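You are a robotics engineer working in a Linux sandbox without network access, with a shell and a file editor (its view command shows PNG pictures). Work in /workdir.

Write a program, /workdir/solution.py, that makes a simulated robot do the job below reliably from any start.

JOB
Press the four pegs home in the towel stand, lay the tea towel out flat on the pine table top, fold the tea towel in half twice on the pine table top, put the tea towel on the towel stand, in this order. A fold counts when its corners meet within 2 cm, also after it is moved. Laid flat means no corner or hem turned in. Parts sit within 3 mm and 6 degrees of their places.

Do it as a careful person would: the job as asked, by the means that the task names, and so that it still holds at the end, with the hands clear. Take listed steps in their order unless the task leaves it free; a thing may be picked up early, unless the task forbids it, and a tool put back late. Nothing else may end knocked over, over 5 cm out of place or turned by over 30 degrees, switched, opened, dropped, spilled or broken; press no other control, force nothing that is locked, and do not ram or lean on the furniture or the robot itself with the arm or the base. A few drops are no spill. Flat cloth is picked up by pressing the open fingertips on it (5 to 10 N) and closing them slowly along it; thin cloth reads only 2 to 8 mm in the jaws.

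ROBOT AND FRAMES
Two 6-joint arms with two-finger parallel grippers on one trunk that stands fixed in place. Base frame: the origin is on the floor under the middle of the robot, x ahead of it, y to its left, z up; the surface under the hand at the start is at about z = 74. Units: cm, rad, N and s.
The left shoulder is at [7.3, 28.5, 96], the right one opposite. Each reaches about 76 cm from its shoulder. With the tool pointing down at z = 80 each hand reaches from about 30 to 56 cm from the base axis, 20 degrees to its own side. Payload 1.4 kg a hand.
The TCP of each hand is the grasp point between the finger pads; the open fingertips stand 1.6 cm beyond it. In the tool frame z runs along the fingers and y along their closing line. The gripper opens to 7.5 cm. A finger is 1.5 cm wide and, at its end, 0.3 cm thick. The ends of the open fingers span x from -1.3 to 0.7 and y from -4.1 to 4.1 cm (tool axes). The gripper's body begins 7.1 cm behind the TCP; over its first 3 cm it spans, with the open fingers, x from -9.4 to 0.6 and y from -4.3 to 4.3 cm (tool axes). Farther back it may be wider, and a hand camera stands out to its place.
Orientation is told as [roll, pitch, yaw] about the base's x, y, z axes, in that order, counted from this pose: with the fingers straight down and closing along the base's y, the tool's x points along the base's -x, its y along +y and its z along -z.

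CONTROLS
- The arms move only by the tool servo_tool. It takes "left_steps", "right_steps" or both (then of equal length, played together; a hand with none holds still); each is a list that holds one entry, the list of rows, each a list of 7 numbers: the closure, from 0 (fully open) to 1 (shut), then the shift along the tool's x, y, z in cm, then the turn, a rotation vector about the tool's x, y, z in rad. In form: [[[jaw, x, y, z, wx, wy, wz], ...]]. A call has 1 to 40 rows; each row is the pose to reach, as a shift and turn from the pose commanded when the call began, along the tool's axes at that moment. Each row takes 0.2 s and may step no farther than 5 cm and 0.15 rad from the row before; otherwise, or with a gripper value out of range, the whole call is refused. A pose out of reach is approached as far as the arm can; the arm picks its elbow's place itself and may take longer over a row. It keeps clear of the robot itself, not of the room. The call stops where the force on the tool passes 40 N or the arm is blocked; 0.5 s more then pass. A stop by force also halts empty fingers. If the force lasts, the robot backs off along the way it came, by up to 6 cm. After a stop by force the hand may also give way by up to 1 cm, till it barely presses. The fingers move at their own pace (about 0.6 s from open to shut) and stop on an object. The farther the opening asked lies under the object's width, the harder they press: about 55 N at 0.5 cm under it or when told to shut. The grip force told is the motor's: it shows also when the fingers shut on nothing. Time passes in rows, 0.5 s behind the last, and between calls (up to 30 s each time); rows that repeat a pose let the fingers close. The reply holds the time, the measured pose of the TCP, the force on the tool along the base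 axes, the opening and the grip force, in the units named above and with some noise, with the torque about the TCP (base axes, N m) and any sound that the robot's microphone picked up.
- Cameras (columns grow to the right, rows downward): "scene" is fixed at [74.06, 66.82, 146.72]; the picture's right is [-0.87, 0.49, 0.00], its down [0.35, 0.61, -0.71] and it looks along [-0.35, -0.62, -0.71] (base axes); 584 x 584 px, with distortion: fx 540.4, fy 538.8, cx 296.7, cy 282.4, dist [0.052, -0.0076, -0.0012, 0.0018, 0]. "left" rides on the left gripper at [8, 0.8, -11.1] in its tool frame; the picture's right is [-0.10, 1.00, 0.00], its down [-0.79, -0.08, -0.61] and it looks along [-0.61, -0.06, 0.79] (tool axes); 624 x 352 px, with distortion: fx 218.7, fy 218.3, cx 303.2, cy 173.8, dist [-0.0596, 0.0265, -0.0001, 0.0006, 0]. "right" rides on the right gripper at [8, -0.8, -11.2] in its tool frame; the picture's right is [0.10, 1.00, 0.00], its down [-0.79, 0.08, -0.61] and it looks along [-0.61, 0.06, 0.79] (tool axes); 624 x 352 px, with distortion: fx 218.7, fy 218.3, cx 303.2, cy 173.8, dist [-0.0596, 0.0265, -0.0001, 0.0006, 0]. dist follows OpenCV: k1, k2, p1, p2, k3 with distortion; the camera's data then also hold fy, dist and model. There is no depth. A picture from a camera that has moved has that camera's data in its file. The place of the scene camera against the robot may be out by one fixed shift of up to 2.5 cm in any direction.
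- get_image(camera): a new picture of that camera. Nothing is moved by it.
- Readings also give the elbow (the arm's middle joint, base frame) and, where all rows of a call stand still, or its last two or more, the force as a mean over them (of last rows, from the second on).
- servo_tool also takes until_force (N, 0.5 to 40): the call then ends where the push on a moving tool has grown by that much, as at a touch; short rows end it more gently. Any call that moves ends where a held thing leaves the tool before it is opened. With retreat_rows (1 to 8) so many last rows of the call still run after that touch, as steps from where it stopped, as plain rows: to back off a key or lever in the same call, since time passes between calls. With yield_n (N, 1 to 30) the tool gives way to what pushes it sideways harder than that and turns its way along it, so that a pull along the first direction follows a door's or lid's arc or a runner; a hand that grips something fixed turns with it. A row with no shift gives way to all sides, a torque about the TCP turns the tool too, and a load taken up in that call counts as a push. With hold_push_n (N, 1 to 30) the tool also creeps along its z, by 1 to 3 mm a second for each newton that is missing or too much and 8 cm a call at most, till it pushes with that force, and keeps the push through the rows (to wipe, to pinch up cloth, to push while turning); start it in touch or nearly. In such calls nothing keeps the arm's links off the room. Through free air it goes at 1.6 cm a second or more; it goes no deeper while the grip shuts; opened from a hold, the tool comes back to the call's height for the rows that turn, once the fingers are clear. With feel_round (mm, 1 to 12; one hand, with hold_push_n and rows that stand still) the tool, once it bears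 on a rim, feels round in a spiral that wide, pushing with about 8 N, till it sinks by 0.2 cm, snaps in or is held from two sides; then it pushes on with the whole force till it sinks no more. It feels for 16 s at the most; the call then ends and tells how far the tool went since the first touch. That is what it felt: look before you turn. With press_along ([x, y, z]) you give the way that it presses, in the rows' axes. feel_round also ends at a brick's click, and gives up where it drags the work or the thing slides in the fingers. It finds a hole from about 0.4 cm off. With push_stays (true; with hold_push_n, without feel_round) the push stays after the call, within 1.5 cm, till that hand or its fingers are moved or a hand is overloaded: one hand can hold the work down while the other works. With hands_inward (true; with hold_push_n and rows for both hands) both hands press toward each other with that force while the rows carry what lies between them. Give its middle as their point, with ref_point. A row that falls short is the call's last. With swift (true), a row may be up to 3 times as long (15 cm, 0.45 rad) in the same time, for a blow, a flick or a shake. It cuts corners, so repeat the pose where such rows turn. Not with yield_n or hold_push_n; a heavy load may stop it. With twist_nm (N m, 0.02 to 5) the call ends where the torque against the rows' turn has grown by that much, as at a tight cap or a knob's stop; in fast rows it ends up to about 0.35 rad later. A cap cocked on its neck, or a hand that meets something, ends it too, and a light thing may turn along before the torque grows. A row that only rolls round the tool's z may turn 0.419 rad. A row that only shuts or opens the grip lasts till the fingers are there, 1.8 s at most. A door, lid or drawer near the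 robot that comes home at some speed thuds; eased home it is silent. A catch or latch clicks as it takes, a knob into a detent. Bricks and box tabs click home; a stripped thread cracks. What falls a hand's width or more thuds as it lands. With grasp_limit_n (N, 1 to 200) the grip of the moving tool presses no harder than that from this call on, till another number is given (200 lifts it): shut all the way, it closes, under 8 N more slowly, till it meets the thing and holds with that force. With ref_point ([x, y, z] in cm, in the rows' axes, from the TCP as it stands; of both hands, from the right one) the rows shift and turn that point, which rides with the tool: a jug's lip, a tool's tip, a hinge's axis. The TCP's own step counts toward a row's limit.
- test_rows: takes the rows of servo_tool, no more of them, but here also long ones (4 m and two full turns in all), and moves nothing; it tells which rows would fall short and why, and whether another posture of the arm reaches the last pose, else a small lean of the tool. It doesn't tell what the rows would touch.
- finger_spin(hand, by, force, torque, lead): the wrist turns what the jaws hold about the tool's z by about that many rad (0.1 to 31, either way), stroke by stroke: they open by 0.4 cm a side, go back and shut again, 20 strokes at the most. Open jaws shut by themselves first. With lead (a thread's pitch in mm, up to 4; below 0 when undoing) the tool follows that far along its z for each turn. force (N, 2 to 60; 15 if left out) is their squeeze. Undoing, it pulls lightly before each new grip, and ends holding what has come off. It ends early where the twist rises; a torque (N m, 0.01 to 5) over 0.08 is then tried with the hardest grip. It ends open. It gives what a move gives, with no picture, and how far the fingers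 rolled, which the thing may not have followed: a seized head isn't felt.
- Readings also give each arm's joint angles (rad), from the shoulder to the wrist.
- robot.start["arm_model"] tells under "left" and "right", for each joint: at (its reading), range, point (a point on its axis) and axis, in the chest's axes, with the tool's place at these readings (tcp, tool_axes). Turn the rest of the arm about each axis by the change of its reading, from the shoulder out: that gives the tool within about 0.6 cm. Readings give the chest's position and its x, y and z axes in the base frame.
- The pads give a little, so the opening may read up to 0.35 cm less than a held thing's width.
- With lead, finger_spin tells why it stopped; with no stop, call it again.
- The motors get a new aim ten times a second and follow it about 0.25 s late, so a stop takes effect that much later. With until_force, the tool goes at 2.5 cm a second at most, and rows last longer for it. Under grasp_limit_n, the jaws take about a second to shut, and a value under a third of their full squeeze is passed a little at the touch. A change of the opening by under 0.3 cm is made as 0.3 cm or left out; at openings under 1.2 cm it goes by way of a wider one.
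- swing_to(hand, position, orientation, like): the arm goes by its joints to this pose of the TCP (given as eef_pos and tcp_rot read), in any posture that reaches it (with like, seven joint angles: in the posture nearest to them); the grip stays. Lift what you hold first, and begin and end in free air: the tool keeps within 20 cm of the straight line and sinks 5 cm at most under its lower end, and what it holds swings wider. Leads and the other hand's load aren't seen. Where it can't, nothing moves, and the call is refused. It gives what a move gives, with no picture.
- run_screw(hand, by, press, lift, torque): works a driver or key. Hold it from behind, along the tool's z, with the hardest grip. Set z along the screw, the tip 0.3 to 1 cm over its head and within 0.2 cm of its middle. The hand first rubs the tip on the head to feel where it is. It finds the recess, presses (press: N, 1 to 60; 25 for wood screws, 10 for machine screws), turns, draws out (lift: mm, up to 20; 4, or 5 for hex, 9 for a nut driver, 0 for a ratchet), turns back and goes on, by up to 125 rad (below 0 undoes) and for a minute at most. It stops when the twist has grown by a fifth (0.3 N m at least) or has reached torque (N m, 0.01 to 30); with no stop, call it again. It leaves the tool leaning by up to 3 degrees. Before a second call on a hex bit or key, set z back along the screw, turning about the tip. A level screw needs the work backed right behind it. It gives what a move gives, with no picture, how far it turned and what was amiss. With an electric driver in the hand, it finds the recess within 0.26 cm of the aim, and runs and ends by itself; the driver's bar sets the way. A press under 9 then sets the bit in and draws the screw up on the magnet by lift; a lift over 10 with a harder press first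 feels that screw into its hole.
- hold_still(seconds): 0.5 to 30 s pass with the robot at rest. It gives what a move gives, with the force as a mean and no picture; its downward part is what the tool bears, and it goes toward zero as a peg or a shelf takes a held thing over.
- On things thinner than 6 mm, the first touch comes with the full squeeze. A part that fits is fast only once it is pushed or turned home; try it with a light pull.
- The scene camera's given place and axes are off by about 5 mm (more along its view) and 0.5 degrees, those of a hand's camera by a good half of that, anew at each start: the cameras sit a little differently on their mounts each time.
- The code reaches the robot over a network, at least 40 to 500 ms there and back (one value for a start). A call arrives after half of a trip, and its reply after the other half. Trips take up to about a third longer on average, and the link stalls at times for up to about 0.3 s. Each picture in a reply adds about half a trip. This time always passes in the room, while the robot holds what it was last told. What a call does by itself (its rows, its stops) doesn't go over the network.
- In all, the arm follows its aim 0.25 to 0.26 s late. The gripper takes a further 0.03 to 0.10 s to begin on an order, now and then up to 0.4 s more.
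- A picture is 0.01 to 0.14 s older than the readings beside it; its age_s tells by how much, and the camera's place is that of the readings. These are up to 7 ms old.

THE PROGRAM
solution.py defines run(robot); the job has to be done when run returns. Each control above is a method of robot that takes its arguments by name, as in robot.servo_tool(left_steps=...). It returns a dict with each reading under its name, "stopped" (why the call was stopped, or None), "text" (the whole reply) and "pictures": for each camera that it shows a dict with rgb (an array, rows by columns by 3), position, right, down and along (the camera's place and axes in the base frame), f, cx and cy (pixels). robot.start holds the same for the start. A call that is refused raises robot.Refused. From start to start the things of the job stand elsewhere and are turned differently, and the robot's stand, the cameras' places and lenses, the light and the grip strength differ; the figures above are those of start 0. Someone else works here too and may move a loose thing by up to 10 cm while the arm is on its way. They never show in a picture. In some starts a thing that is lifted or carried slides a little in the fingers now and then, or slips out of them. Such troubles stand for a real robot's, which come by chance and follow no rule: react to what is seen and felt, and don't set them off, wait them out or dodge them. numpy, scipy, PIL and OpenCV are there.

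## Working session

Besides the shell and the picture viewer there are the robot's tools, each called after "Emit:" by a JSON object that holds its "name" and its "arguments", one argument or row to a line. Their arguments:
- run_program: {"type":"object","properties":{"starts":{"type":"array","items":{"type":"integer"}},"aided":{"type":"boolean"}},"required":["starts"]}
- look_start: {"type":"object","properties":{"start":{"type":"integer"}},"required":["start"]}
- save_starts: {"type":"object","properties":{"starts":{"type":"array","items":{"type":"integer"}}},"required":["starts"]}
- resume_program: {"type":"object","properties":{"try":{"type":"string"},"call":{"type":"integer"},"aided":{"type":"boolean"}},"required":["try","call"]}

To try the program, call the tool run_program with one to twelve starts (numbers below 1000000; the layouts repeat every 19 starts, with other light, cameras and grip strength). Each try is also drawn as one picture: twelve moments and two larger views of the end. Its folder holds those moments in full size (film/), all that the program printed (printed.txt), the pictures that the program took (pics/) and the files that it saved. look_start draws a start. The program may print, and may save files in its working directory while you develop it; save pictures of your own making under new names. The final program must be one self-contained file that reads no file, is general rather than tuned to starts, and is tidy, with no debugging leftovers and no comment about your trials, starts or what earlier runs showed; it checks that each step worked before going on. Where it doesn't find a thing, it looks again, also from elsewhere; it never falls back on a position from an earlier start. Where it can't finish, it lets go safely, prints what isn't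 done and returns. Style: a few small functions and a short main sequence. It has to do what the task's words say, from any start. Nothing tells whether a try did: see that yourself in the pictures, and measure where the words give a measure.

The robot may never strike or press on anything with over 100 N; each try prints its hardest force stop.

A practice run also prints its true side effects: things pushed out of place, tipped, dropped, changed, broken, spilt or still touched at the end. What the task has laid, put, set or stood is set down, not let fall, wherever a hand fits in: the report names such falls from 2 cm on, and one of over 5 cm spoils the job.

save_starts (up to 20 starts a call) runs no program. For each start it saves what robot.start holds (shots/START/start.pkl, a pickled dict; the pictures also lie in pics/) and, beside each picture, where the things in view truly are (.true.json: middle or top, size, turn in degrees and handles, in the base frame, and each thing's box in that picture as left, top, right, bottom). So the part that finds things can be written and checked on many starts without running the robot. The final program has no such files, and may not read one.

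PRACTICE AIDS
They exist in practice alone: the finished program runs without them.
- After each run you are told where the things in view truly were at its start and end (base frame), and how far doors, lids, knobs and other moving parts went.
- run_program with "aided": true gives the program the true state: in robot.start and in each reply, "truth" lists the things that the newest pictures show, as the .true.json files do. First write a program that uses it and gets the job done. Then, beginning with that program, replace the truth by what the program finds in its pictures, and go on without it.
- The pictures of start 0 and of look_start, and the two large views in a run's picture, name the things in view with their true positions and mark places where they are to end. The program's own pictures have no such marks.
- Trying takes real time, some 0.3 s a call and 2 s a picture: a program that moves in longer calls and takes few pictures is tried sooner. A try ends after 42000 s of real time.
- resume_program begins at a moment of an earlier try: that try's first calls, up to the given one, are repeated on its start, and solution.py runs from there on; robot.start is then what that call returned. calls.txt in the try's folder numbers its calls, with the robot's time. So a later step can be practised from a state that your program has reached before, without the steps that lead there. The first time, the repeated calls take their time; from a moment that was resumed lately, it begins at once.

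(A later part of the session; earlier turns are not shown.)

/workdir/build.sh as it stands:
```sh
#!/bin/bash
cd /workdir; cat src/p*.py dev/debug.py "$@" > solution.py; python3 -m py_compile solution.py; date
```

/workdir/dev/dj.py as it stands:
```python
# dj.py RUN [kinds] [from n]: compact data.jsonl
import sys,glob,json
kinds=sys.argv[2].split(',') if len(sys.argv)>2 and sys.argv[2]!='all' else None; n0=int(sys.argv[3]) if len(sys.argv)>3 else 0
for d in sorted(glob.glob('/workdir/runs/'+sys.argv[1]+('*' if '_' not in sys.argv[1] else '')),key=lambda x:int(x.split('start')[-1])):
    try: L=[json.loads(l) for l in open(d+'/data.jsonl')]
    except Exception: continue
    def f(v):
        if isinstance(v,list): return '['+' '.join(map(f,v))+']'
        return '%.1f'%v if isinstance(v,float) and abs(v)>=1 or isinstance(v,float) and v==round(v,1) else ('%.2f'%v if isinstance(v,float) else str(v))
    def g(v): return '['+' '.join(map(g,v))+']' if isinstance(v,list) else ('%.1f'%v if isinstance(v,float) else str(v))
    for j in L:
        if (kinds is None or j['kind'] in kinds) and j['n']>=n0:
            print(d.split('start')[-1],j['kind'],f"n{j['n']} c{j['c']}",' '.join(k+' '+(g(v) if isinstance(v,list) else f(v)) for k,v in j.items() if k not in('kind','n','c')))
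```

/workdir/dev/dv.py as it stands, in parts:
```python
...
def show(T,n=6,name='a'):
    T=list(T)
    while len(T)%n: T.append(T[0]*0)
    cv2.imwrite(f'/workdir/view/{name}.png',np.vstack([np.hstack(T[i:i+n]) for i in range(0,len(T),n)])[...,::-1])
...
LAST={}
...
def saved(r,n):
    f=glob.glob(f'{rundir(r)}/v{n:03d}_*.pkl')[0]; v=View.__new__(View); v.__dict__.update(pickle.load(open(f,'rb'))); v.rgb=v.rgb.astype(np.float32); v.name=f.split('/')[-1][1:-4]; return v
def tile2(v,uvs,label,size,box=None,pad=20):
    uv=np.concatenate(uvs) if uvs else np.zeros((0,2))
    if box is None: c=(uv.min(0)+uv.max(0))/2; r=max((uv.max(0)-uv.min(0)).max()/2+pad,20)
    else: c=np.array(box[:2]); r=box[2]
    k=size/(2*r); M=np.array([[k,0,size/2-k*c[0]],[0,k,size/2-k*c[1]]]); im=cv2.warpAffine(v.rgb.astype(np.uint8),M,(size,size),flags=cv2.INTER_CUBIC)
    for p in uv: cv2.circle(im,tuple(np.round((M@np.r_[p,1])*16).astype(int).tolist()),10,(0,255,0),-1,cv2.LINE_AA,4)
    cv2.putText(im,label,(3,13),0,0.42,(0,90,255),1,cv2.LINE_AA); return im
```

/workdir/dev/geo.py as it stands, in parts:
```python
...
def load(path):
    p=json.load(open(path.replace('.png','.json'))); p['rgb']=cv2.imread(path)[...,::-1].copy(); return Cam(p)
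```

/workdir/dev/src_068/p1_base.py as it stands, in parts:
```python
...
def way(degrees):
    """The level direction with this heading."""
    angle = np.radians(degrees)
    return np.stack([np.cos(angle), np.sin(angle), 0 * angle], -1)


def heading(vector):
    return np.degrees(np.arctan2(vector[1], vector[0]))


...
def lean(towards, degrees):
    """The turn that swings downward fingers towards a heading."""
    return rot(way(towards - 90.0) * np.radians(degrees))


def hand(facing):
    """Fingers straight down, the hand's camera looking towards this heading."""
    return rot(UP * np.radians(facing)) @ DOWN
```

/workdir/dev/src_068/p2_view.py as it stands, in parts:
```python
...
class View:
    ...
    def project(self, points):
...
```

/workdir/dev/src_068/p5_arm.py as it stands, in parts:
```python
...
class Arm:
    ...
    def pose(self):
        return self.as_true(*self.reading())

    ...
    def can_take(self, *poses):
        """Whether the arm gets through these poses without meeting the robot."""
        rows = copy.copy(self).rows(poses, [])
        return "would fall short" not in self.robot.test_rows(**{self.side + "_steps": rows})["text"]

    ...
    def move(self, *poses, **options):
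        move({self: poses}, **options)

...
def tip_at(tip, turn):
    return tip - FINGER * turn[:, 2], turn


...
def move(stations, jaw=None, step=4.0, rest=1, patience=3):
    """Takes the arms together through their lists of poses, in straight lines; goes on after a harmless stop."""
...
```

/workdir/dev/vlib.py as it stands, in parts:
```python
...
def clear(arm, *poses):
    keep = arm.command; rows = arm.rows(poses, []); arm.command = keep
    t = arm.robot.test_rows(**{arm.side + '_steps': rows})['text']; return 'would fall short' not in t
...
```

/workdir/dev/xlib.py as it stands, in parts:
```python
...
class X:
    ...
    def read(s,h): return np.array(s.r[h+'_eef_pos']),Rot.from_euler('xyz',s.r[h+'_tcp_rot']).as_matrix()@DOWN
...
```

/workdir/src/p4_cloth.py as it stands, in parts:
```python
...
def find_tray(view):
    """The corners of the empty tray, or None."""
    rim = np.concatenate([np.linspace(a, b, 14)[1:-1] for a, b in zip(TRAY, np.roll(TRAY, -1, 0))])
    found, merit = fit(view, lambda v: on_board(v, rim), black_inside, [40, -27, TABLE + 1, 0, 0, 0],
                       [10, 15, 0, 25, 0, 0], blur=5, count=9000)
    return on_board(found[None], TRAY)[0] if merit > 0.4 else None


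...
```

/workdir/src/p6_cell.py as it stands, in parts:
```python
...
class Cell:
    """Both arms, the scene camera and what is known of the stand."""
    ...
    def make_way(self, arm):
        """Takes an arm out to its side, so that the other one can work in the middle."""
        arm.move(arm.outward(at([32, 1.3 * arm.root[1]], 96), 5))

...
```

Emit:
{"name": "run_program", "arguments": {
  "starts": [0,1,2,3,4,5,6,7,8,9,10,11],
  "aided": true
}}

```text
start 0: the program ran to its end; ended at 471 s after 315 calls; force stops 0; side effects: none; picture: runs/084_start0/film.png
truly, at the start (base frame, cm): towel stand middle [47.8, 27.0, 74.8], turned -93.0 degrees; pine peg middle [35.9, -19.9, 77.4], turned -88.0 degrees; pine peg middle [36.2, -25.0, 77.4], turned -88.0 degrees; pine peg middle [36.4, -30.2, 77.4], turned -88.0 degrees; pine peg middle [36.6, -35.4, 77.4], turned -88.0 degrees; tea towel middle [58.4, -30.1, 75.2], its own corners [[44.1, -16.2, 74.1], [46.0, -40.5, 74.1], [71.2, -42.8, 74.1], [70.9, -19.5, 74.1]], 48% lying open; pine table top top [69.5, 40.0, 74.0], turned -90.0 degrees; towel stand top [47.8, 27.0, 75.7], turned -93.0 degrees; peg tray middle [36.3, -27.6, 74.6], turned -88.0 degrees
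truly, at the end (base frame, cm): towel stand middle [47.8, 27.1, 74.8], turned -94.0 degrees; pine peg middle [59.2, 14.1, 77.5], turned -39.0 degrees; pine peg middle [36.3, 40.0, 77.5], turned 1.0 degrees; pine peg middle [60.7, 38.5, 77.5], turned 4.0 degrees; pine peg middle [34.8, 15.7, 77.5], turned -19.0 degrees; tea towel middle [46.2, -5.7, 74.2], its own corners [[26.9, -9.4, 73.9], [58.3, -19.1, 75.4], [59.7, -19.9, 74.1], [27.2, -9.7, 73.7]], 53% lying open; pine table top top [69.5, 40.0, 74.0], turned -90.0 degrees; towel stand top [47.8, 27.1, 75.7], turned -94.0 degrees; peg tray middle [36.3, -27.6, 74.6], turned -88.0 degrees
<run_path>.Trouble: right hand out of reach, approached as far as the arm can: row 1 (row 1: the arm would meet the robot's body; short by 1.2 cm and 
real s 1173

start 1: the program ran to its end; ended at 389 s after 249 calls; force stops 0; side effects: tea towel is still touched; picture: runs/084_start1/film.png
truly, at the start (base frame, cm): towel stand middle [51.6, 34.0, 74.8], turned -111.0 degrees; pine peg middle [37.6, -23.8, 77.4], turned -94.0 degrees; pine peg middle [37.2, -29.0, 77.4], turned -94.0 degrees; pine peg middle [36.9, -34.2, 77.4], turned -94.0 degrees; pine peg middle [36.5, -39.4, 77.4], turned -94.0 degrees; tea towel middle [58.4, -30.1, 75.2], its own corners [[44.1, -16.2, 74.1], [46.0, -40.5, 74.1], [71.2, -42.8, 74.1], [70.9, -19.5, 74.1]], 48% lying open; pine table top top [69.5, 40.0, 74.0], turned -90.0 degrees; towel stand top [51.6, 34.0, 75.7], turned -111.0 degrees; peg tray middle [37.1, -31.6, 74.6], turned -94.0 degrees
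truly, at the end (base frame, cm): towel stand middle [51.5, 34.0, 74.8], turned -111.0 degrees; pine peg middle [67.2, 41.0, 77.5], turned -9.0 degrees; pine peg middle [58.5, 18.2, 77.5], turned -27.0 degrees; pine peg middle [44.4, 49.8, 77.5], turned 26.0 degrees; pine peg middle [35.7, 27.0, 77.5], turned 5.0 degrees; tea towel middle [39.3, -22.3, 99.3], its own corners [[34.2, -4.6, 117.3], [39.6, -35.2, 119.1], [42.1, -40.6, 81.6], [36.1, -7.6, 78.9]], 8% lying open; pine table top top [69.5, 40.0, 74.0], turned -90.0 degrees; towel stand top [51.5, 34.0, 75.7], turned -111.0 degrees; peg tray middle [37.1, -31.6, 74.6], turned -94.0 degrees
<run_path>.Trouble: the towel slipped out of the fingers
real s 839

start 2: the program ran to its end; ended at 480 s after 311 calls; force stops 0; side effects: none; picture: runs/084_start2/film.png
truly, at the start (base frame, cm): towel stand middle [49.7, 41.4, 74.8], turned -82.0 degrees; pine peg middle [37.3, -19.6, 77.4], turned -95.0 degrees; pine peg middle [36.9, -24.8, 77.4], turned -95.0 degrees; pine peg middle [36.5, -30.0, 77.4], turned -95.0 degrees; pine peg middle [36.0, -35.2, 77.4], turned -95.0 degrees; tea towel middle [58.4, -30.1, 75.2], its own corners [[44.1, -16.2, 74.1], [46.0, -40.5, 74.1], [71.2, -42.8, 74.1], [70.9, -19.5, 74.1]], 48% lying open; pine table top top [69.5, 40.0, 74.0], turned -90.0 degrees; towel stand top [49.7, 41.4, 75.7], turned -82.0 degrees; peg tray middle [36.7, -27.4, 74.6], turned -95.0 degrees
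truly, at the end (base frame, cm): towel stand middle [49.7, 41.4, 74.8], turned -82.0 degrees; pine peg middle [35.9, 51.9, 77.5], turned 8.0 degrees; pine peg middle [63.4, 31.0, 77.5], turned -20.0 degrees; pine peg middle [60.1, 55.2, 77.5], turned 10.0 degrees; pine peg middle [39.2, 27.7, 77.5], turned -2.0 degrees; tea towel middle [45.8, -4.2, 74.2], its own corners [[26.6, -7.4, 73.7], [57.9, -18.2, 75.3], [58.6, -18.9, 74.3], [26.6, -7.3, 73.3]], 53% lying open; pine table top top [69.5, 40.0, 74.0], turned -90.0 degrees; towel stand top [49.7, 41.4, 75.7], turned -82.0 degrees; peg tray middle [36.7, -27.4, 74.6], turned -95.0 degrees
<run_path>.Trouble: right hand out of reach, approached as far as the arm can: row 1 (row 1: the arm would meet the robot's body; short by 1.2 cm and 
real s 1163

start 3: the program ran to its end; ended at 242 s after 186 calls; force stops 0; side effects: none; picture: runs/084_start3/film.png
truly, at the start (base frame, cm): towel stand middle [51.1, 34.1, 74.8], turned -65.0 degrees; pine peg middle [35.9, -23.3, 77.4], turned -89.0 degrees; pine peg middle [36.0, -28.5, 77.4], turned -89.0 degrees; pine peg middle [36.1, -33.7, 77.4], turned -89.0 degrees; pine peg middle [36.2, -38.9, 77.4], turned -89.0 degrees; tea towel middle [58.4, -30.0, 75.2], its own corners [[44.1, -16.1, 74.1], [46.0, -40.4, 74.1], [71.2, -42.7, 74.1], [70.9, -19.5, 74.1]], 48% lying open; pine table top top [69.5, 40.0, 74.0], turned -90.0 degrees; towel stand top [51.1, 34.1, 75.7], turned -65.0 degrees; peg tray middle [36.1, -31.1, 74.6], turned -89.0 degrees
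truly, at the end (base frame, cm): towel stand middle [51.0, 34.1, 74.8], turned -65.0 degrees; pine peg middle [67.2, 28.2, 77.5], turned -21.0 degrees; pine peg middle [57.0, 50.3, 77.5], turned 11.0 degrees; pine peg middle [45.1, 17.9, 77.5], turned -16.0 degrees; pine peg middle [34.8, 40.1, 77.5], turned 29.0 degrees; tea towel middle [58.4, -30.0, 75.2], its own corners [[44.1, -16.1, 74.1], [46.0, -40.4, 74.1], [71.2, -42.7, 74.1], [70.9, -19.5, 74.1]], 48% lying open; pine table top top [69.5, 40.0, 74.0], turned -90.0 degrees; towel stand top [51.0, 34.1, 75.7], turned -65.0 degrees; peg tray middle [36.1, -31.1, 74.6], turned -89.0 degrees
<run_path>.Trouble: the table's edge and the tray are not to be seen
real s 341

start 4: the program ran to its end; ended at 424 s after 302 calls; force stops 0; side effects: none; picture: runs/084_start4/film.png
truly, at the start (base frame, cm): towel stand middle [52.1, 24.2, 74.8], turned -116.0 degrees; pine peg middle [36.4, -20.9, 77.4], turned -86.0 degrees; pine peg middle [36.8, -26.1, 77.4], turned -86.0 degrees; pine peg middle [37.2, -31.3, 77.4], turned -86.0 degrees; pine peg middle [37.5, -36.5, 77.4], turned -86.0 degrees; tea towel middle [58.4, -30.1, 75.2], its own corners [[44.1, -16.2, 74.1], [46.0, -40.5, 74.1], [71.2, -42.8, 74.1], [70.9, -19.5, 74.1]], 48% lying open; pine table top top [69.5, 40.0, 74.0], turned -90.0 degrees; towel stand top [52.1, 24.2, 75.7], turned -116.0 degrees; peg tray middle [37.0, -28.7, 74.6], turned -86.0 degrees
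truly, at the end (base frame, cm): towel stand middle [52.1, 24.2, 74.8], turned -116.0 degrees; pine peg middle [46.4, 40.5, 77.5], turned -2.0 degrees; pine peg middle [68.4, 29.8, 77.5], turned -13.0 degrees; pine peg middle [57.7, 7.9, 77.5], turned -21.0 degrees; pine peg middle [35.7, 18.6, 77.5], turned -10.0 degrees; tea towel middle [46.5, -5.7, 74.2], its own corners [[26.9, -8.6, 74.3], [58.1, -19.7, 75.3], [58.9, -20.7, 74.1], [27.2, -8.3, 73.6]], 53% lying open; pine table top top [69.5, 40.0, 74.0], turned -90.0 degrees; towel stand top [52.1, 24.2, 75.7], turned -116.0 degrees; peg tray middle [37.0, -28.7, 74.6], turned -86.0 degrees
<run_path>.Trouble: right hand out of reach, approached as far as the arm can: row 1 (row 1: the arm would meet the robot's body; short by 1.1 cm and 
real s 1066

start 5: the program ran to its end; ended at 255 s after 190 calls; force stops 0; side effects: none; picture: runs/084_start5/film.png
truly, at the start (base frame, cm): towel stand middle [49.5, 34.2, 74.8], turned -69.0 degrees; pine peg middle [38.3, -23.5, 77.4], turned -93.0 degrees; pine peg middle [38.0, -28.7, 77.4], turned -93.0 degrees; pine peg middle [37.7, -33.9, 77.4], turned -93.0 degrees; pine peg middle [37.4, -39.1, 77.4], turned -93.0 degrees; tea towel middle [58.4, -30.1, 75.2], its own corners [[44.1, -16.2, 74.1], [46.0, -40.5, 74.1], [71.2, -42.8, 74.1], [70.9, -19.5, 74.1]], 48% lying open; pine table top top [69.5, 40.0, 74.0], turned -90.0 degrees; towel stand top [49.5, 34.2, 75.7], turned -69.0 degrees; peg tray middle [37.8, -31.3, 74.6], turned -93.0 degrees
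truly, at the end (base frame, cm): towel stand middle [47.6, 34.8, 74.8], turned -70.0 degrees; pine peg middle [63.3, 27.5, 77.5], turned -24.0 degrees; pine peg middle [54.9, 50.5, 77.5], turned 7.0 degrees; pine peg middle [40.3, 19.2, 77.5], turned -21.0 degrees; pine peg middle [31.9, 42.1, 77.5], turned 39.0 degrees; tea towel middle [58.4, -30.1, 75.2], its own corners [[44.1, -16.2, 74.1], [46.0, -40.5, 74.1], [71.2, -42.8, 74.1], [70.9, -19.5, 74.1]], 48% lying open; pine table top top [69.5, 40.0, 74.0], turned -90.0 degrees; towel stand top [47.6, 34.8, 75.7], turned -70.0 degrees; peg tray middle [37.9, -31.3, 74.6], turned -93.0 degrees
<run_path>.Trouble: the table's edge and the tray are not to be seen
real s 369

start 6: the program ran to its end; ended at 276 s after 184 calls; force stops 0; side effects: none; picture: runs/084_start6/film.png
truly, at the start (base frame, cm): towel stand middle [50.0, 33.9, 74.8], turned -97.0 degrees; pine peg middle [35.8, -19.5, 77.4], turned -89.0 degrees; pine peg middle [35.9, -24.7, 77.4], turned -89.0 degrees; pine peg middle [36.0, -29.9, 77.4], turned -89.0 degrees; pine peg middle [36.0, -35.1, 77.4], turned -89.0 degrees; tea towel middle [58.4, -30.1, 75.2], its own corners [[44.1, -16.2, 74.1], [46.0, -40.5, 74.1], [71.2, -42.8, 74.1], [70.9, -19.5, 74.1]], 48% lying open; pine table top top [69.5, 40.0, 74.0], turned -90.0 degrees; towel stand top [50.0, 33.9, 75.7], turned -97.0 degrees; peg tray middle [35.9, -27.3, 74.6], turned -89.0 degrees
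truly, at the end (base frame, cm): towel stand middle [49.6, 33.8, 74.8], turned -96.0 degrees; pine peg middle [38.8, 47.3, 77.5], turned 2.0 degrees; pine peg middle [63.1, 44.6, 77.5], turned -2.0 degrees; pine peg middle [60.4, 20.3, 77.5], turned -17.0 degrees; pine peg middle [36.1, 23.1, 77.5], turned -7.0 degrees; tea towel middle [58.4, -30.1, 75.2], its own corners [[44.1, -16.2, 74.1], [46.0, -40.5, 74.1], [71.2, -42.8, 74.1], [70.9, -19.5, 74.1]], 48% lying open; pine table top top [69.5, 40.0, 74.0], turned -90.0 degrees; towel stand top [49.6, 33.8, 75.7], turned -96.0 degrees; peg tray middle [35.9, -27.3, 74.6], turned -89.0 degrees
<run_path>.Trouble: the table's edge and the tray are not to be seen
real s 384

start 7: the program ran to its end; ended at 457 s after 309 calls; force stops 0; side effects: none; picture: runs/084_start7/film.png
truly, at the start (base frame, cm): towel stand middle [48.9, 41.0, 74.8], turned -74.0 degrees; pine peg middle [37.4, -23.5, 77.4], turned -94.0 degrees; pine peg middle [37.1, -28.7, 77.4], turned -94.0 degrees; pine peg middle [36.8, -33.9, 77.4], turned -94.0 degrees; pine peg middle [36.5, -39.1, 77.4], turned -94.0 degrees; tea towel middle [58.4, -30.1, 75.2], its own corners [[44.1, -16.2, 74.1], [46.0, -40.5, 74.1], [71.2, -42.8, 74.1], [70.9, -19.5, 74.1]], 48% lying open; pine table top top [69.5, 40.0, 74.0], turned -90.0 degrees; towel stand top [48.9, 41.0, 75.7], turned -74.0 degrees; peg tray middle [37.0, -31.3, 74.6], turned -94.0 degrees
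truly, at the end (base frame, cm): towel stand middle [48.8, 41.0, 74.8], turned -74.0 degrees; pine peg middle [40.5, 25.9, 77.5], turned -28.0 degrees; pine peg middle [64.0, 32.7, 77.5], turned -11.0 degrees; pine peg middle [57.2, 56.1, 77.5], turned 23.0 degrees; pine peg middle [33.7, 49.3, 77.5], turned 49.0 degrees; tea towel middle [45.9, -3.8, 74.2], its own corners [[26.8, -7.2, 73.8], [58.1, -17.3, 75.1], [59.0, -18.5, 74.1], [26.9, -7.3, 73.2]], 53% lying open; pine table top top [69.5, 40.0, 74.0], turned -90.0 degrees; towel stand top [48.8, 41.0, 75.7], turned -74.0 degrees; peg tray middle [37.0, -31.3, 74.6], turned -94.0 degrees
<run_path>.Trouble: right hand out of reach, approached as far as the arm can: row 1 (row 1: the arm would meet the robot's body; short by 1.0 cm and 
real s 1154

start 8: the program ran to its end; ended at 423 s after 308 calls; force stops 0; side effects: none; picture: runs/084_start8/film.png
truly, at the start (base frame, cm): towel stand middle [50.2, 30.3, 74.8], turned -72.0 degrees; pine peg middle [37.4, -20.1, 77.4], turned -91.0 degrees; pine peg middle [37.3, -25.3, 77.4], turned -91.0 degrees; pine peg middle [37.3, -30.5, 77.4], turned -91.0 degrees; pine peg middle [37.2, -35.7, 77.4], turned -91.0 degrees; tea towel middle [58.4, -30.1, 75.2], its own corners [[44.1, -16.2, 74.1], [46.0, -40.5, 74.1], [71.2, -42.8, 74.1], [70.9, -19.5, 74.1]], 48% lying open; pine table top top [69.5, 40.0, 74.0], turned -90.0 degrees; towel stand top [50.2, 30.3, 75.7], turned -72.0 degrees; peg tray middle [37.3, -27.9, 74.6], turned -91.0 degrees
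truly, at the end (base frame, cm): towel stand middle [49.9, 30.2, 74.8], turned -72.0 degrees; pine peg middle [57.9, 45.5, 77.5], turned -8.0 degrees; pine peg middle [65.3, 22.3, 77.5], turned -25.0 degrees; pine peg middle [41.9, 14.9, 77.5], turned -33.0 degrees; pine peg middle [34.7, 38.2, 77.5], turned 25.0 degrees; tea towel middle [46.0, -5.3, 74.2], its own corners [[27.0, -8.6, 73.7], [57.2, -20.2, 75.1], [59.3, -19.2, 74.1], [27.1, -8.2, 73.6]], 53% lying open; pine table top top [69.5, 40.0, 74.0], turned -90.0 degrees; towel stand top [49.9, 30.2, 75.7], turned -72.0 degrees; peg tray middle [37.3, -27.9, 74.6], turned -91.0 degrees
<run_path>.Trouble: right hand out of reach, approached as far as the arm can: row 1 (row 1: the arm would meet the robot's body; short by 1.2 cm and 
real s 1095

start 9: the program ran to its end; ended at 382 s after 273 calls; force stops 0; side effects: tea towel is still touched; picture: runs/084_start9/film.png
truly, at the start (base frame, cm): towel stand middle [50.0, 35.6, 74.8], turned -95.0 degrees; pine peg middle [37.8, -24.1, 77.4], turned -89.0 degrees; pine peg middle [37.9, -29.3, 77.4], turned -89.0 degrees; pine peg middle [38.0, -34.5, 77.4], turned -89.0 degrees; pine peg middle [38.1, -39.7, 77.4], turned -89.0 degrees; tea towel middle [58.4, -30.1, 75.2], its own corners [[44.1, -16.2, 74.1], [46.0, -40.5, 74.1], [71.2, -42.8, 74.1], [70.9, -19.5, 74.1]], 48% lying open; pine table top top [69.5, 40.0, 74.0], turned -90.0 degrees; towel stand top [50.0, 35.6, 75.7], turned -95.0 degrees; peg tray middle [37.9, -31.9, 74.6], turned -89.0 degrees
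truly, at the end (base frame, cm): towel stand middle [50.0, 35.6, 74.8], turned -95.0 degrees; pine peg middle [61.1, 22.3, 77.5], turned -26.0 degrees; pine peg middle [63.3, 46.7, 77.5], turned 2.0 degrees; pine peg middle [38.9, 48.8, 77.5], turned 44.0 degrees; pine peg middle [36.7, 24.5, 77.5], turned 2.0 degrees; tea towel middle [39.0, -21.7, 98.6], its own corners [[34.3, -4.7, 117.2], [40.4, -35.9, 118.6], [41.7, -39.6, 80.4], [34.9, -6.6, 78.5]], 8% lying open; pine table top top [69.5, 40.0, 74.0], turned -90.0 degrees; towel stand top [50.0, 35.6, 75.7], turned -95.0 degrees; peg tray middle [37.9, -31.9, 74.6], turned -89.0 degrees
<run_path>.Trouble: the towel slipped out of the fingers
real s 903

start 10: the program ran to its end; ended at 338 s after 248 calls; force stops 0; side effects: tea towel is still touched; picture: runs/084_start10/film.png
truly, at the start (base frame, cm): towel stand middle [51.4, 29.5, 74.8], turned -75.0 degrees; pine peg middle [36.8, -19.6, 77.4], turned -87.0 degrees; pine peg middle [37.1, -24.8, 77.4], turned -87.0 degrees; pine peg middle [37.3, -30.0, 77.4], turned -87.0 degrees; pine peg middle [37.6, -35.2, 77.4], turned -87.0 degrees; tea towel middle [58.4, -30.1, 75.2], its own corners [[44.1, -16.2, 74.1], [46.0, -40.5, 74.1], [71.2, -42.8, 74.1], [70.9, -19.5, 74.1]], 48% lying open; pine table top top [69.5, 40.0, 74.0], turned -90.0 degrees; towel stand top [51.4, 29.5, 75.7], turned -75.0 degrees; peg tray middle [37.2, -27.4, 74.6], turned -87.0 degrees
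truly, at the end (base frame, cm): towel stand middle [51.1, 29.5, 74.8], turned -75.0 degrees; pine peg middle [59.8, 44.4, 77.5], turned -4.0 degrees; pine peg middle [66.0, 20.8, 77.5], turned -25.0 degrees; pine peg middle [42.4, 14.6, 77.5], turned -27.0 degrees; pine peg middle [36.1, 38.2, 77.5], turned 30.0 degrees; tea towel middle [48.6, -2.1, 77.1], its own corners [[33.5, 4.4, 86.8], [61.6, -6.6, 88.7], [61.3, -18.9, 74.1], [28.9, -8.9, 74.1]], 56% lying open; pine table top top [69.5, 40.0, 74.0], turned -90.0 degrees; towel stand top [51.1, 29.5, 75.7], turned -75.0 degrees; peg tray middle [37.2, -27.4, 74.6], turned -87.0 degrees
<run_path>.Trouble: the towel slipped out of the fingers
real s 805

start 11: the program ran to its end; ended at 583 s after 345 calls; force stops 0; side effects: none; picture: runs/084_start11/film.png
truly, at the start (base frame, cm): towel stand middle [51.5, 37.4, 74.8], turned -100.0 degrees; pine peg middle [36.8, -21.0, 77.4], turned -94.0 degrees; pine peg middle [36.4, -26.2, 77.4], turned -94.0 degrees; pine peg middle [36.1, -31.4, 77.4], turned -94.0 degrees; pine peg middle [35.8, -36.5, 77.4], turned -94.0 degrees; tea towel middle [58.4, -30.1, 75.2], its own corners [[44.1, -16.2, 74.1], [46.0, -40.5, 74.1], [71.2, -42.8, 74.1], [70.9, -19.5, 74.1]], 48% lying open; pine table top top [69.5, 40.0, 74.0], turned -90.0 degrees; towel stand top [51.5, 37.4, 75.7], turned -100.0 degrees; peg tray middle [36.3, -28.8, 74.6], turned -94.0 degrees
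truly, at the end (base frame, cm): towel stand middle [51.2, 37.3, 74.8], turned -100.0 degrees; pine peg middle [41.4, 51.5, 77.5], turned 7.0 degrees; pine peg middle [65.5, 47.1, 77.5], turned -6.0 degrees; pine peg middle [61.0, 23.1, 77.5], turned -16.0 degrees; pine peg middle [36.9, 27.5, 77.5], turned 8.0 degrees; tea towel middle [44.9, -3.9, 74.2], its own corners [[26.1, -6.2, 71.9], [56.6, -17.6, 75.2], [58.1, -18.8, 74.4], [26.6, -7.9, 72.0]], 55% lying open; pine table top top [69.5, 40.0, 74.0], turned -90.0 degrees; towel stand top [51.2, 37.3, 75.7], turned -100.0 degrees; peg tray middle [36.3, -28.8, 74.6], turned -94.0 degrees
<run_path>.Trouble: right hand out of reach, approached as far as the arm can: row 1 (row 1: the arm would meet the robot's body; short by 1.2 cm and 
real s 1426
```

```bash
cd /workdir && python3 dev/dj.py 084 edge,tray,spot | cut -d' ' -f1,2,5- | tr '\n' ';' | sed 's/;\([0-9]*\) edge/\n\1 edge/g' | cut -c1-150; echo; python3 dev/dj.py 084 flat | cut -d' ' -f1,5- | cut -c1-170; python3 dev/dj.py 084 pinch | awk '{print $1,$6,$8}' | tr '\n' ';'; echo;  python3 dev/dj.py 084 fold1,iron1 | cut -d' ' -f1,2,5-; grep -h "RETRY\|!!" runs/084_start*/log.txt | grep -v snap | cut -c14-130 | sed 's/^ *[cp0-9 ]*//' | sort | uniq -c | sort -rn | head -20
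```

```text
0 edge x 29.5;0 tray off [0.1 -0.2 0.4];0 spot spot [29.5 -9.5 74.0] stand [47.9 27.3 -3.7]
1 edge x 29.3;1 tray off None
1 edge x 29.4;1 tray off [-0.0 -0.5 0.4];1 spot spot [29.4 -7.5 74.0] stand [52.0 34.5 -20.2]
2 edge x 29.0;2 tray off [-0.6 -0.6 0.4];2 spot spot [29.0 -7.5 74.0] stand [50.0 41.8 8.1]
3 edge x 29.0;3 tray off None
3 edge x 29.1;3 tray off None
4 edge x 29.5;4 tray off [-0.0 -0.6 0.4];4 spot spot [29.5 -8.8 74.0] stand [52.4 24.2 -25.6]
5 edge x 29.3;5 tray off None
5 edge x 29.4;5 tray off None
6 edge x 29.5;6 tray off None
6 edge x 29.5;6 tray off None
7 edge x 29.3;7 tray off [-0.3 -0.7 0.4];7 spot spot [29.3 -7.5 74.0] stand [49.2 41.3 16.2]
8 edge x 29.4;8 tray off [-0.2 0.4 0.4];8 spot spot [29.4 -7.7 74.0] stand [49.9 30.8 17.8]
9 edge x 29.1;9 tray off [-0.1 -0.7 0.4];9 spot spot [29.1 -7.5 74.0] stand [50.6 35.4 -5.1]
10 edge x 29.0;10 tray off [-0.5 -0.4 0.4];10 spot spot [29.0 -8.1 74.0] stand [51.5 29.4 14.7]
11 edge x 29.6;11 tray off [0.2 -1.2 0.4];11 spot spot [29.6 -7.5 74.0] stand [51.4 37.1 -10.6];

0 ok True seen [33.0 39.6 34.1 38.2] area 0.96 open 1.0 top 1.1 sides [33.3 39.9 33.9 39.1] z [1.1 0.4 0.1 0.1]
1 ok False seen [34.0 37.9 33.9 37.5] area 0.93 open 0.97 top 1.8 sides [33.2 37.1 33.1 35.7] z [1.0 0.4 0.1 0.1]
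2 ok True seen [33.8 37.9 33.2 39.6] area 0.94 open 0.99 top 1.7 sides [33.3 36.5 33.5 39.4] z [1.3 0.1 0.1 0.1]
4 ok True seen [33.1 39.8 33.5 39.7] area 0.97 open 1.0 top 1.0 sides [33.4 40.0 33.8 39.5] z [1.0 0.1 0.1 0.1]
7 ok True seen [32.3 39.7 33.4 39.3] area 0.96 open 1.0 top 1.2 sides [33.2 39.9 33.9 39.1] z [1.2 0.2 0.1 0.1]
8 ok True seen [32.1 38.6 33.8 39.0] area 0.94 open 1.0 top 1.9 sides [32.5 39.8 34.0 38.7] z [1.9 0.4 0.1 0.1]
9 ok False seen [32.7 37.4 33.3 37.7] area 0.92 open 0.98 top 1.7 sides [33.4 39.0 33.3 35.9] z [1.2 0.2 0.1 0.1]
9 ok False seen [32.6 39.2 33.0 37.6] area 0.95 open 1.0 top 1.6 sides [33.2 39.9 33.3 35.9] z [1.0 0.1 0.1 0.1]
10 ok True seen [33.5 38.2 33.1 39.1] area 0.96 open 1.0 top 0.9 sides [33.2 40.0 33.7 39.2] z [0.9 0.2 0.1 0.1]
11 ok False seen [33.8 37.7 33.5 39.5] area 0.95 open 0.98 top 1.8 sides [33.0 36.2 33.5 39.5] z [1.0 0.3 0.1 0.1]
11 ok True seen [32.8 39.9 33.9 39.3] area 0.97 open 1.0 top 0.9 sides [32.6 40.0 34.0 39.4] z [0.7 0.4 0.1 0.1]
0 right 0.14;0 left 0.0;0 left 0.15;0 right 0.15;0 left 0.15;1 right 0.12;1 left 0.16;1 right 0.16;1 left 0.16;2 right 0.12;2 left 0.15;2 right 0.18;2 left 0.15;4 right 0.13;4 left 0.17;4 right 0.17;4 left 0.15;7 right 0.14;7 left 0.16;7 right 0.1;7 left 0.16;8 right 0.13;8 left 0.18;8 right 0.18;8 left 0.18;9 right 0.11;9 left 0.15;9 right 0.11;9 left 0.15;9 right 0.15;9 left 0.15;10 right 0.17;10 left 0.17;10 right 0.17;10 left 0.17;11 right 0.12;11 left 0.15;11 right 0.15;11 left 0.15;11 right 0.12;11 left 0.15;
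0 fold1 AD [0.9 0.1 1.1] BC [0.3 1.6 1.3] D [28.7 -10.5 0.1] course 71.1
0 iron1 AD [0.3 0.3 0.1] BC [0.3 1.6 1.3] top 1.7 rimz [0.1 0.1 1.1 0.2]
2 fold1 AD [0.4 -0.3 1.0] BC [-0.1 0.9 1.0] D [28.5 -7.5 0.1] course 71.2
2 iron1 AD [-0.1 -0.0 0.3] BC [0.3 0.9 1.0] top 1.6 rimz [0.3 0.1 1.1 0.1]
4 fold1 AD [0.3 -0.1 1.2] BC [0.3 1.2 1.3] D [28.8 -7.8 0.1] course 67.6
4 iron1 AD [-0.3 0.1 0.4] BC [0.6 1.2 1.2] top 1.6 rimz [0.1 0.1 1.3 0.5]
7 fold1 AD [0.3 -0.2 0.8] BC [0.7 1.2 1.2] D [29.0 -7.5 0.1] course 71.2
7 iron1 AD [0.1 0.0 0.2] BC [0.8 1.2 1.0] top 1.7 rimz [0.1 0.1 0.1 0.1]
8 fold1 AD [0.7 -0.9 0.2] BC [-1.7 1.8 0.9] D [29.5 -7.7 0.1] course 70.7
8 iron1 AD [0.1 -0.1 0.2] BC [-1.5 1.7 1.0] top 1.9 rimz [0.1 0.1 1.4 0.1]
11 fold1 AD [1.4 0.1 1.4] BC [0.6 1.7 0.8] D [29.4 -7.8 0.1] course 70.7
11 iron1 AD [1.4 1.0 0.1] BC [0.6 1.8 0.8] top 1.7 rimz [0.4 0.1 0.1 0.1]
     12 !! right hand out of reach, approached as far as the arm can row 1 (row 1: the arm would meet the robot's body;
      3 !! servo_tool None stopped in row 3 (right hand): the arm was blocked (arm near the robot's body); the commande
      2 !! servo_tool None stopped in row 4 (right hand): the arm was blocked (arm near the robot's body); the commande
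      1 !! servo_tool None stopped in row 4 (right hand): the arm was blocked (hand on the robot's body); the commanded
```

```bash
cd /workdir && for s in 0 4 11; do grep -v snap runs/084_start$s/log.txt | grep "!!\|line.*in \(scoop\|grip_at\|settle\|slide\|fold_a\)" | cut -c1-210; grep -A1 "in scoop" runs/084_start$s/log.txt | tail -1; done; python3 dev/dj.py 084 slide,face | cut -d' ' -f1,2,4- | cut -c1-140; for s in 1 9 10; do grep -A1 "line.*in \(fold_once\|shake_out\)" runs/084_start$s/log.txt | tr '\n' ' '; echo; done
python3 - <<'EOF'
import pickle,glob
for s in (10,0,2):
    print(s,[ (f[-14:-8].strip('/v'),pickle.load(open(f,'rb')).get('width')) for f in sorted(glob.glob(f'runs/084_start{s}/v*_[lr]*.pkl'))[-34:] if pickle.load(open(f,'rb')).get('width')<0.5])
EOF
```

```text
 468.6 c311 p104   !! servo_tool None stopped in row 4 (right hand): the arm was blocked (arm near the robot's body); the commanded pose is now the measured one
 469.5 c312 p104   !! right hand out of reach, approached as far as the arm can row 1 (row 1: the arm would meet the robot's body; short by 1.2 cm and 0.087 rad)
 470.4 c313 p104   !! right hand out of reach, approached as far as the arm can row 1 (row 1: the arm would meet the robot's body; short by 1.2 cm and 0.105 rad)
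  File "solution.py", line 1114, in fold_again
  File "solution.py", line 935, in grip_at_edge
  File "solution.py", line 1270, in scoop
  File "solution.py", line 912, in scoop
    arm.move(*path, jaw=0.0, step=1.5)
 421.6 c298 p100   !! servo_tool None stopped in row 4 (right hand): the arm was blocked (hand on the robot's body); the commanded pose is now the measured one
 422.4 c299 p100   !! right hand out of reach, approached as far as the arm can row 1 (row 1: the arm would meet the robot's body; short by 1.0 cm and 0.07 rad)
 423.3 c300 p100   !! right hand out of reach, approached as far as the arm can row 1 (row 1: the arm would meet the robot's body; short by 1.1 cm and 0.07 rad)
  File "solution.py", line 1114, in fold_again
  File "solution.py", line 935, in grip_at_edge
  File "solution.py", line 1270, in scoop
  File "solution.py", line 912, in scoop
    arm.move(*path, jaw=0.0, step=1.5)
 579.4 c341 p113   !! servo_tool None stopped in row 4 (right hand): the arm was blocked (arm near the robot's body); the commanded pose is now the measured one
 580.5 c342 p113   !! right hand out of reach, approached as far as the arm can row 1 (row 1: the arm would meet the robot's body; short by 1.2 cm and 0.07 rad)
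 581.5 c343 p113   !! right hand out of reach, approached as far as the arm can row 1 (row 1: the arm would meet the robot's body; short by 1.2 cm and 0.07 rad)
  File "solution.py", line 1114, in fold_again
  File "solution.py", line 935, in grip_at_edge
  File "solution.py", line 1270, in scoop
  File "solution.py", line 912, in scoop
    arm.move(*path, jaw=0.0, step=1.5)
0 slide c203 asked [-3.6 13.4] went [[-4.5 12.9 0.3] [-1.3 8.1 0.3] [0.1 0.0 0.0] [2.8 0.2 0.0]]
0 slide c303 asked [-1.2 -0.0] went [[-1.4 -0.1 -0.3] [-1.2 0.1 0.0] [-1.2 0.1 0.0] [-1.3 0.0 -0.4]]
0 face c315 side right w 7.5 jaws [] at [[-3.0 -0.5 -0.1] [-2.9 -0.9 -0.3]] lean 13
1 slide c212 asked [-3.0 13.0] went [[-3.8 12.0 0.2] [-1.1 8.2 0.3] [0.1 0.0 0.0] [2.1 0.3 0.0]]
2 slide c209 asked [-3.4 13.2] went [[-4.1 13.5 0.1] [-1.5 8.4 0.2] [0.1 0.0 0.0] [2.7 0.1 0.0]]
2 slide c298 asked [-1.8 -0.0] went [[-1.8 0.0 -0.7] [-1.8 0.2 0.0] [-1.8 0.1 0.0] [-1.8 0.0 -0.8]]
2 face c311 side right w 7.5 jaws [] at [[-2.9 -0.6 -0.3] [-2.8 -0.5 -0.7]] lean 10
4 slide c201 asked [-3.4 13.6] went [[-4.4 13.7 0.1] [-1.2 8.1 0.3] [-0.1 -0.1 0.0] [3.0 0.7 0.0]]
4 slide c290 asked [-1.1 -0.0] went [[-1.5 -0.3 -0.2] [-1.2 0.1 0.0] [-1.3 0.1 0.0] [-1.4 -0.2 -0.5]]
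4 face c302 side right w 7.5 jaws [[2.2 3.0 5.7]] at [[-3.0 -0.4 0.3] [-2.6 -0.3 -0.4]] lean 17
7 slide c209 asked [-3.4 13.6] went [[-4.0 13.6 0.3] [-1.3 7.9 0.5] [0.0 0.0 0.0] [3.1 0.5 0.0]]
7 slide c297 asked [-2.1 -0.0] went [[-1.9 0.1 -0.5] [-2.0 0.0 0.0] [-2.0 -0.1 0.0] [-1.8 0.1 -0.9]]
7 face c309 side right w 7.5 jaws [] at [[-2.8 -0.2 -0.2] [-2.7 -0.4 -0.8]] lean 16
8 slide c204 asked [-3.4 13.2] went [[-4.3 12.8 0.1] [-1.2 8.3 0.2] [0.1 0.0 0.0] [2.5 0.2 0.0]]
8 slide c296 asked [-2.2 -0.0] went [[-2.4 -0.5 -0.6] [-1.9 0.2 0.0] [-1.9 0.3 0.0] [-2.2 0.0 -0.5]]
8 face c308 side right w 7.5 jaws [] at [[-2.9 -0.6 -0.3] [-2.6 -0.3 -0.4]] lean 12
9 slide c203 asked [-3.8 13.8] went [[-4.5 13.6 0.1] [-1.2 7.9 0.5] [-0.2 -0.1 0.0] [2.9 1.0 0.0]]
10 slide c206 asked [-3.2 13.6] went [[-3.5 13.3 0.2] [-0.9 7.6 0.4] [0.1 0.0 0.0] [2.5 0.2 0.0]]
11 slide c206 asked [-2.4 13.6] went [[-2.8 13.9 0.0] [-1.2 8.4 0.4] [0.2 0.0 0.0] [2.6 0.0 0.0]]
11 slide c321 asked [-2.3 -0.0] went [[-2.0 0.1 -1.1] [-2.4 -0.2 0.0] [-2.4 -0.2 0.0] [-2.1 0.1 -1.0]]
11 slide c329 asked [-0.4 -0.0] went [[-0.3 0.0 -1.2] [-0.8 -0.1 0.0] [-0.8 -0.1 0.0] [-0.2 0.0 -1.1]]
11 face c345 side right w 7.5 jaws [] at [[-3.0 2.0 -2.1] [-3.2 0.2 -2.0]] lean 9
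  File "solution.py", line 1016, in shake_out     check_held(left, right) 
  File "solution.py", line 1016, in shake_out     check_held(left, right) 
  File "solution.py", line 1089, in fold_once     check_held(left, right) 
10 [('072_r', 0.17), ('073_', 0.0), ('077_', 0.17), ('084_r', 0.17), ('088_', 0.17)]
0 [('069_r', 0.14), ('070_', 0.0), ('074_', 0.0), ('078_', 0.15), ('085_r', 0.15), ('089_', 0.15), ('090_', 0.15), ('091_r', 0.15), ('092_', 0.15), ('093_r', 0.15), ('094_r', 0.15), ('095_', 0.15)]
2 [('072_r', 0.12), ('073_', 0.0), ('077_', 0.15), ('083_r', 0.18), ('087_', 0.15), ('088_', 0.15), ('089_r', 0.18), ('090_', 0.15), ('091_r', 0.18), ('092_r', 0.18), ('093_', 0.15)]
```

```bash
cd /workdir && cat dev/dv.py | head -30; for s in 3 5 6 1; do python3 dev/dj.py 084_start$s tray | cut -d' ' -f3 | head -1; done
```

```text
import sys,glob,pickle,time
for f in sorted(glob.glob('/workdir/src/p*.py')): exec(compile(open(f).read(),f,'exec'))
np.set_printoptions(precision=2,suppress=True,linewidth=200)
def tile(view,outs,label='',size=200,pad=25):
    uv=np.concatenate([view.project(o) for o in outs]); c=(uv.min(0)+uv.max(0))/2; r=max((uv.max(0)-uv.min(0)).max()/2+pad,20); k=size/(2*r)
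    M=np.array([[k,0,size/2-k*c[0]],[0,k,size/2-k*c[1]]]); im=cv2.warpAffine(view.rgb.astype(np.uint8),M,(size,size),flags=cv2.INTER_CUBIC)
    for p in uv: cv2.circle(im,tuple(np.round((M@np.r_[p,1])*16).astype(int).tolist()),12,(0,255,0),-1,cv2.LINE_AA,4)
    cv2.putText(im,label,(3,13),0,0.42,(0,90,255),1,cv2.LINE_AA); return im
def show(T,n=6,name='a'):
    T=list(T)
    while len(T)%n: T.append(T[0]*0)
    cv2.imwrite(f'/workdir/view/{name}.png',np.vstack([np.hstack(T[i:i+n]) for i in range(0,len(T),n)])[...,::-1])
import json
def shot(s):
    d=pickle.load(open(f'/workdir/shots/{s}/start.pkl','rb')); t=json.load(open(f'/workdir/shots/{s}/pics/000_scene.true.json'))['things']; return d,t
LAST={}
def note(v,o,m,x): LAST.update(v=v,o=o,m=m,x=x)
def rundir(r): return sorted(glob.glob('/workdir/runs/'+r+'*'))[-1] if '_' not in r else '/workdir/runs/'+r
def saved(r,n):
    f=glob.glob(f'{rundir(r)}/v{n:03d}_*.pkl')[0]; v=View.__new__(View); v.__dict__.update(pickle.load(open(f,'rb'))); v.rgb=v.rgb.astype(np.float32); v.name=f.split('/')[-1][1:-4]; return v
def tile2(v,uvs,label,size,box=None,pad=20):
    uv=np.concatenate(uvs) if uvs else np.zeros((0,2))
    if box is None: c=(uv.min(0)+uv.max(0))/2; r=max((uv.max(0)-uv.min(0)).max()/2+pad,20)
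    else: c=np.array(box[:2]); r=box[2]
    k=size/(2*r); M=np.array([[k,0,size/2-k*c[0]],[0,k,size/2-k*c[1]]]); im=cv2.warpAffine(v.rgb.astype(np.uint8),M,(size,size),flags=cv2.INTER_CUBIC)
    for p in uv: cv2.circle(im,tuple(np.round((M@np.r_[p,1])*16).astype(int).tolist()),10,(0,255,0),-1,cv2.LINE_AA,4)
    cv2.putText(im,label,(3,13),0,0.42,(0,90,255),1,cv2.LINE_AA); return im
n64
n64
n64
n67
```

```bash
cd /workdir && python3 - <<'EOF'
exec(open('dev/dv.py').read())
for r,ns in (('081_start0',(10,12,14)),('084_start0',(102,104,106)),('084_start4',(98,100,102))):
    for n in ns:
        try: v=saved(r,n)
        except Exception: continue
        if hasattr(v,'q'): print(r,v.name,np.round(v.q,2),v.pose[0].round(1),v.pose[1][:,2].round(2),round(heading(-v.pose[1][:,0])))
T=[]
for s,n in ((3,64),(3,65),(5,64),(6,64),(1,67),(1,68)):
    v=saved(f'084_start{s}',n); LAST.clear(); t=find_tray(v); print(s,n,round(LAST['m'],2),LAST['x'].round(1),[x['centre'] for x in v.truth if x['name']=='peg tray'])
    T.append(tile2(v,[v.project(LAST['o'])],f'{s}:{n}',200,box=(312,176,220)))
show(T,6)
EOF
grep -n "RETRY" runs/084_start*/log.txt | head
```

```text
081_start0 010_right [ 1.05  0.58  0.    1.76  0.92  1.72 -0.84] [27.4 -3.9 82.7] [ 0.09 -0.17 -0.98] 111
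081_start0 012_right [ 1.05  0.57  0.    1.77  0.91  1.73 -0.84] [27.4 -4.3 82.5] [ 0.09 -0.17 -0.98] 111
081_start0 014_right [ 1.03  0.35  0.    2.5  -0.14  1.91 -0.96] [29.8 -7.7 78.5] [ 0.5   0.17 -0.85] 111
084_start0 102_right [ 1.01  0.54  0.    1.76  0.95  1.7  -0.9 ] [28.3 -4.9 83.8] [ 0.06 -0.15 -0.99] 112
084_start0 104_right [ 1.07  0.54  0.    1.78  0.94  1.7  -0.84] [26.1 -4.2 83.5] [ 0.06 -0.16 -0.99] 112
084_start0 106_right [ 1.07  0.35  0.    2.12  0.58  1.77 -0.85] [26.4 -6.1 82.3] [ 0.23 -0.01 -0.97] 111
084_start4 098_right [ 1.04  0.58  0.    1.7   0.98  1.71 -0.87] [27.5 -3.8 83.7] [ 0.06 -0.16 -0.99] 112
084_start4 100_right [ 1.09  0.57  0.    1.71  0.98  1.71 -0.83] [26.  -3.  83.7] [ 0.06 -0.15 -0.99] 112
084_start4 102_right [ 1.09  0.34  0.    2.16  0.48  1.82 -0.84] [26.7 -5.7 81.9] [ 0.29  0.03 -0.96] 111
3 64 0.25 [ 35.8 -31.4  75.    2.1   0.    0. ] [[36.1, -31.1, 74.6]]
3 65 0.25 [ 35.9 -31.6  75.    1.7   0.    0. ] [[36.1, -31.1, 74.6]]
5 64 0.32 [ 37.9 -31.8  75.   -2.1   0.    0. ] [[37.9, -31.3, 74.6]]
6 64 0.37 [ 35.8 -27.6  75.    0.5   0.    0. ] [[35.9, -27.3, 74.6]]
1 67 0.39 [ 37.  -31.9  75.   -2.2   0.    0. ] [[37.1, -31.6, 74.6]]
1 68 0.4 [ 37.1 -32.1  75.   -2.5   0.    0. ] [[37.1, -31.6, 74.6]]
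```

View /workdir/view/a.png

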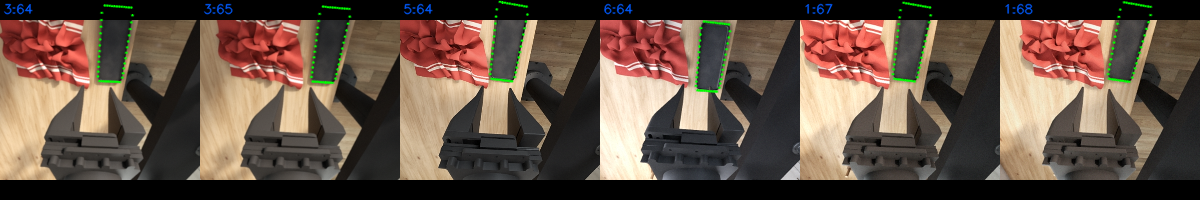

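```bash
cd /workdir && cat > dev/e3.py <<'EOF'
def experiment(robot):
    cell = Cell(robot)
    for arm, ys, heads, side in ((cell.right, (-6, -9, -12), (22, 8), 90), (cell.left, (-6, -11), (15,), -90)):
        cell.make_way(cell.left); cell.make_way(cell.right)
        arm.move(tip_at(np.array([34, -9, 84.]), hand(heads[0] + side)))
        for h in heads:
            for y in ys:
                row = []
                for up in (6, 2, -1.2):
                    for out in (2.5, 0.5, -1.5):
                        lo, hi = 0, 48
                        for _ in range(4):
                            t = (lo + hi) / 2; turn = lean(h, t) @ hand(h + side); tip = np.array([29.3, y, 74 + up]) - out * way(h)
                            if arm.can_take(tip_at(tip + 5 * way(h), turn), tip_at(tip, turn)): lo = t
                            else: hi = t
                        row.append(str(int(lo)))
                    row.append('|')
                print(arm.side, h, y, ' '.join(row))
EOF
./build.sh dev/e3.py
```

```text
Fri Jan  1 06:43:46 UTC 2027
```

Emit:
{"name": "run_program", "arguments": {
  "starts": [0],
  "aided": true
}}

```text
start 0: the program ran to its end; ended at 78 s after 294 calls; force stops 0; side effects: none; picture: runs/085_start0/film.png
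truly, at the start (base frame, cm): towel stand middle [47.8, 27.0, 74.8], turned -93.0 degrees; pine peg middle [35.9, -19.9, 77.4], turned -88.0 degrees; pine peg middle [36.2, -25.0, 77.4], turned -88.0 degrees; pine peg middle [36.4, -30.2, 77.4], turned -88.0 degrees; pine peg middle [36.6, -35.4, 77.4], turned -88.0 degrees; tea towel middle [58.4, -30.1, 75.2], its own corners [[44.1, -16.2, 74.1], [46.0, -40.5, 74.1], [71.2, -42.8, 74.1], [70.9, -19.5, 74.1]], 48% lying open; pine table top top [69.5, 40.0, 74.0], turned -90.0 degrees; towel stand top [47.8, 27.0, 75.7], turned -93.0 degrees; peg tray middle [36.3, -27.6, 74.6], turned -88.0 degrees
truly, at the end (base frame, cm): towel stand middle [47.8, 27.0, 74.8], turned -93.0 degrees; pine peg middle [35.9, -19.9, 77.4], turned -88.0 degrees; pine peg middle [36.2, -25.0, 77.4], turned -88.0 degrees; pine peg middle [36.4, -30.2, 77.4], turned -88.0 degrees; pine peg middle [36.6, -35.4, 77.4], turned -88.0 degrees; tea towel middle [58.4, -30.1, 75.2], its own corners [[44.1, -16.2, 74.1], [46.0, -40.5, 74.1], [71.2, -42.8, 74.1], [70.9, -19.5, 74.1]], 48% lying open; pine table top top [69.5, 40.0, 74.0], turned -90.0 degrees; towel stand top [47.8, 27.0, 75.7], turned -93.0 degrees; peg tray middle [36.3, -27.6, 74.6], turned -88.0 degrees
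right 22 -6 12 36 45 | 12 39 42 | 27 33 36 |
right 22 -9 12 36 45 | 12 39 45 | 27 33 36 |
right 22 -12 12 36 45 | 12 39 45 | 27 33 36 |
right 8 -6 27 45 45 | 27 39 45 | 27 33 39 |
right 8 -9 27 45 45 | 27 39 45 | 27 33 39 |
right 8 -12 27 45 45 | 27 39 45 | 27 33 39 |
left 15 -6 45 45 45 | 39 45 45 | 33 39 42 |
left 15 -11 45 45 45 | 39 45 45 | 33 39 42 |
real s 76
```

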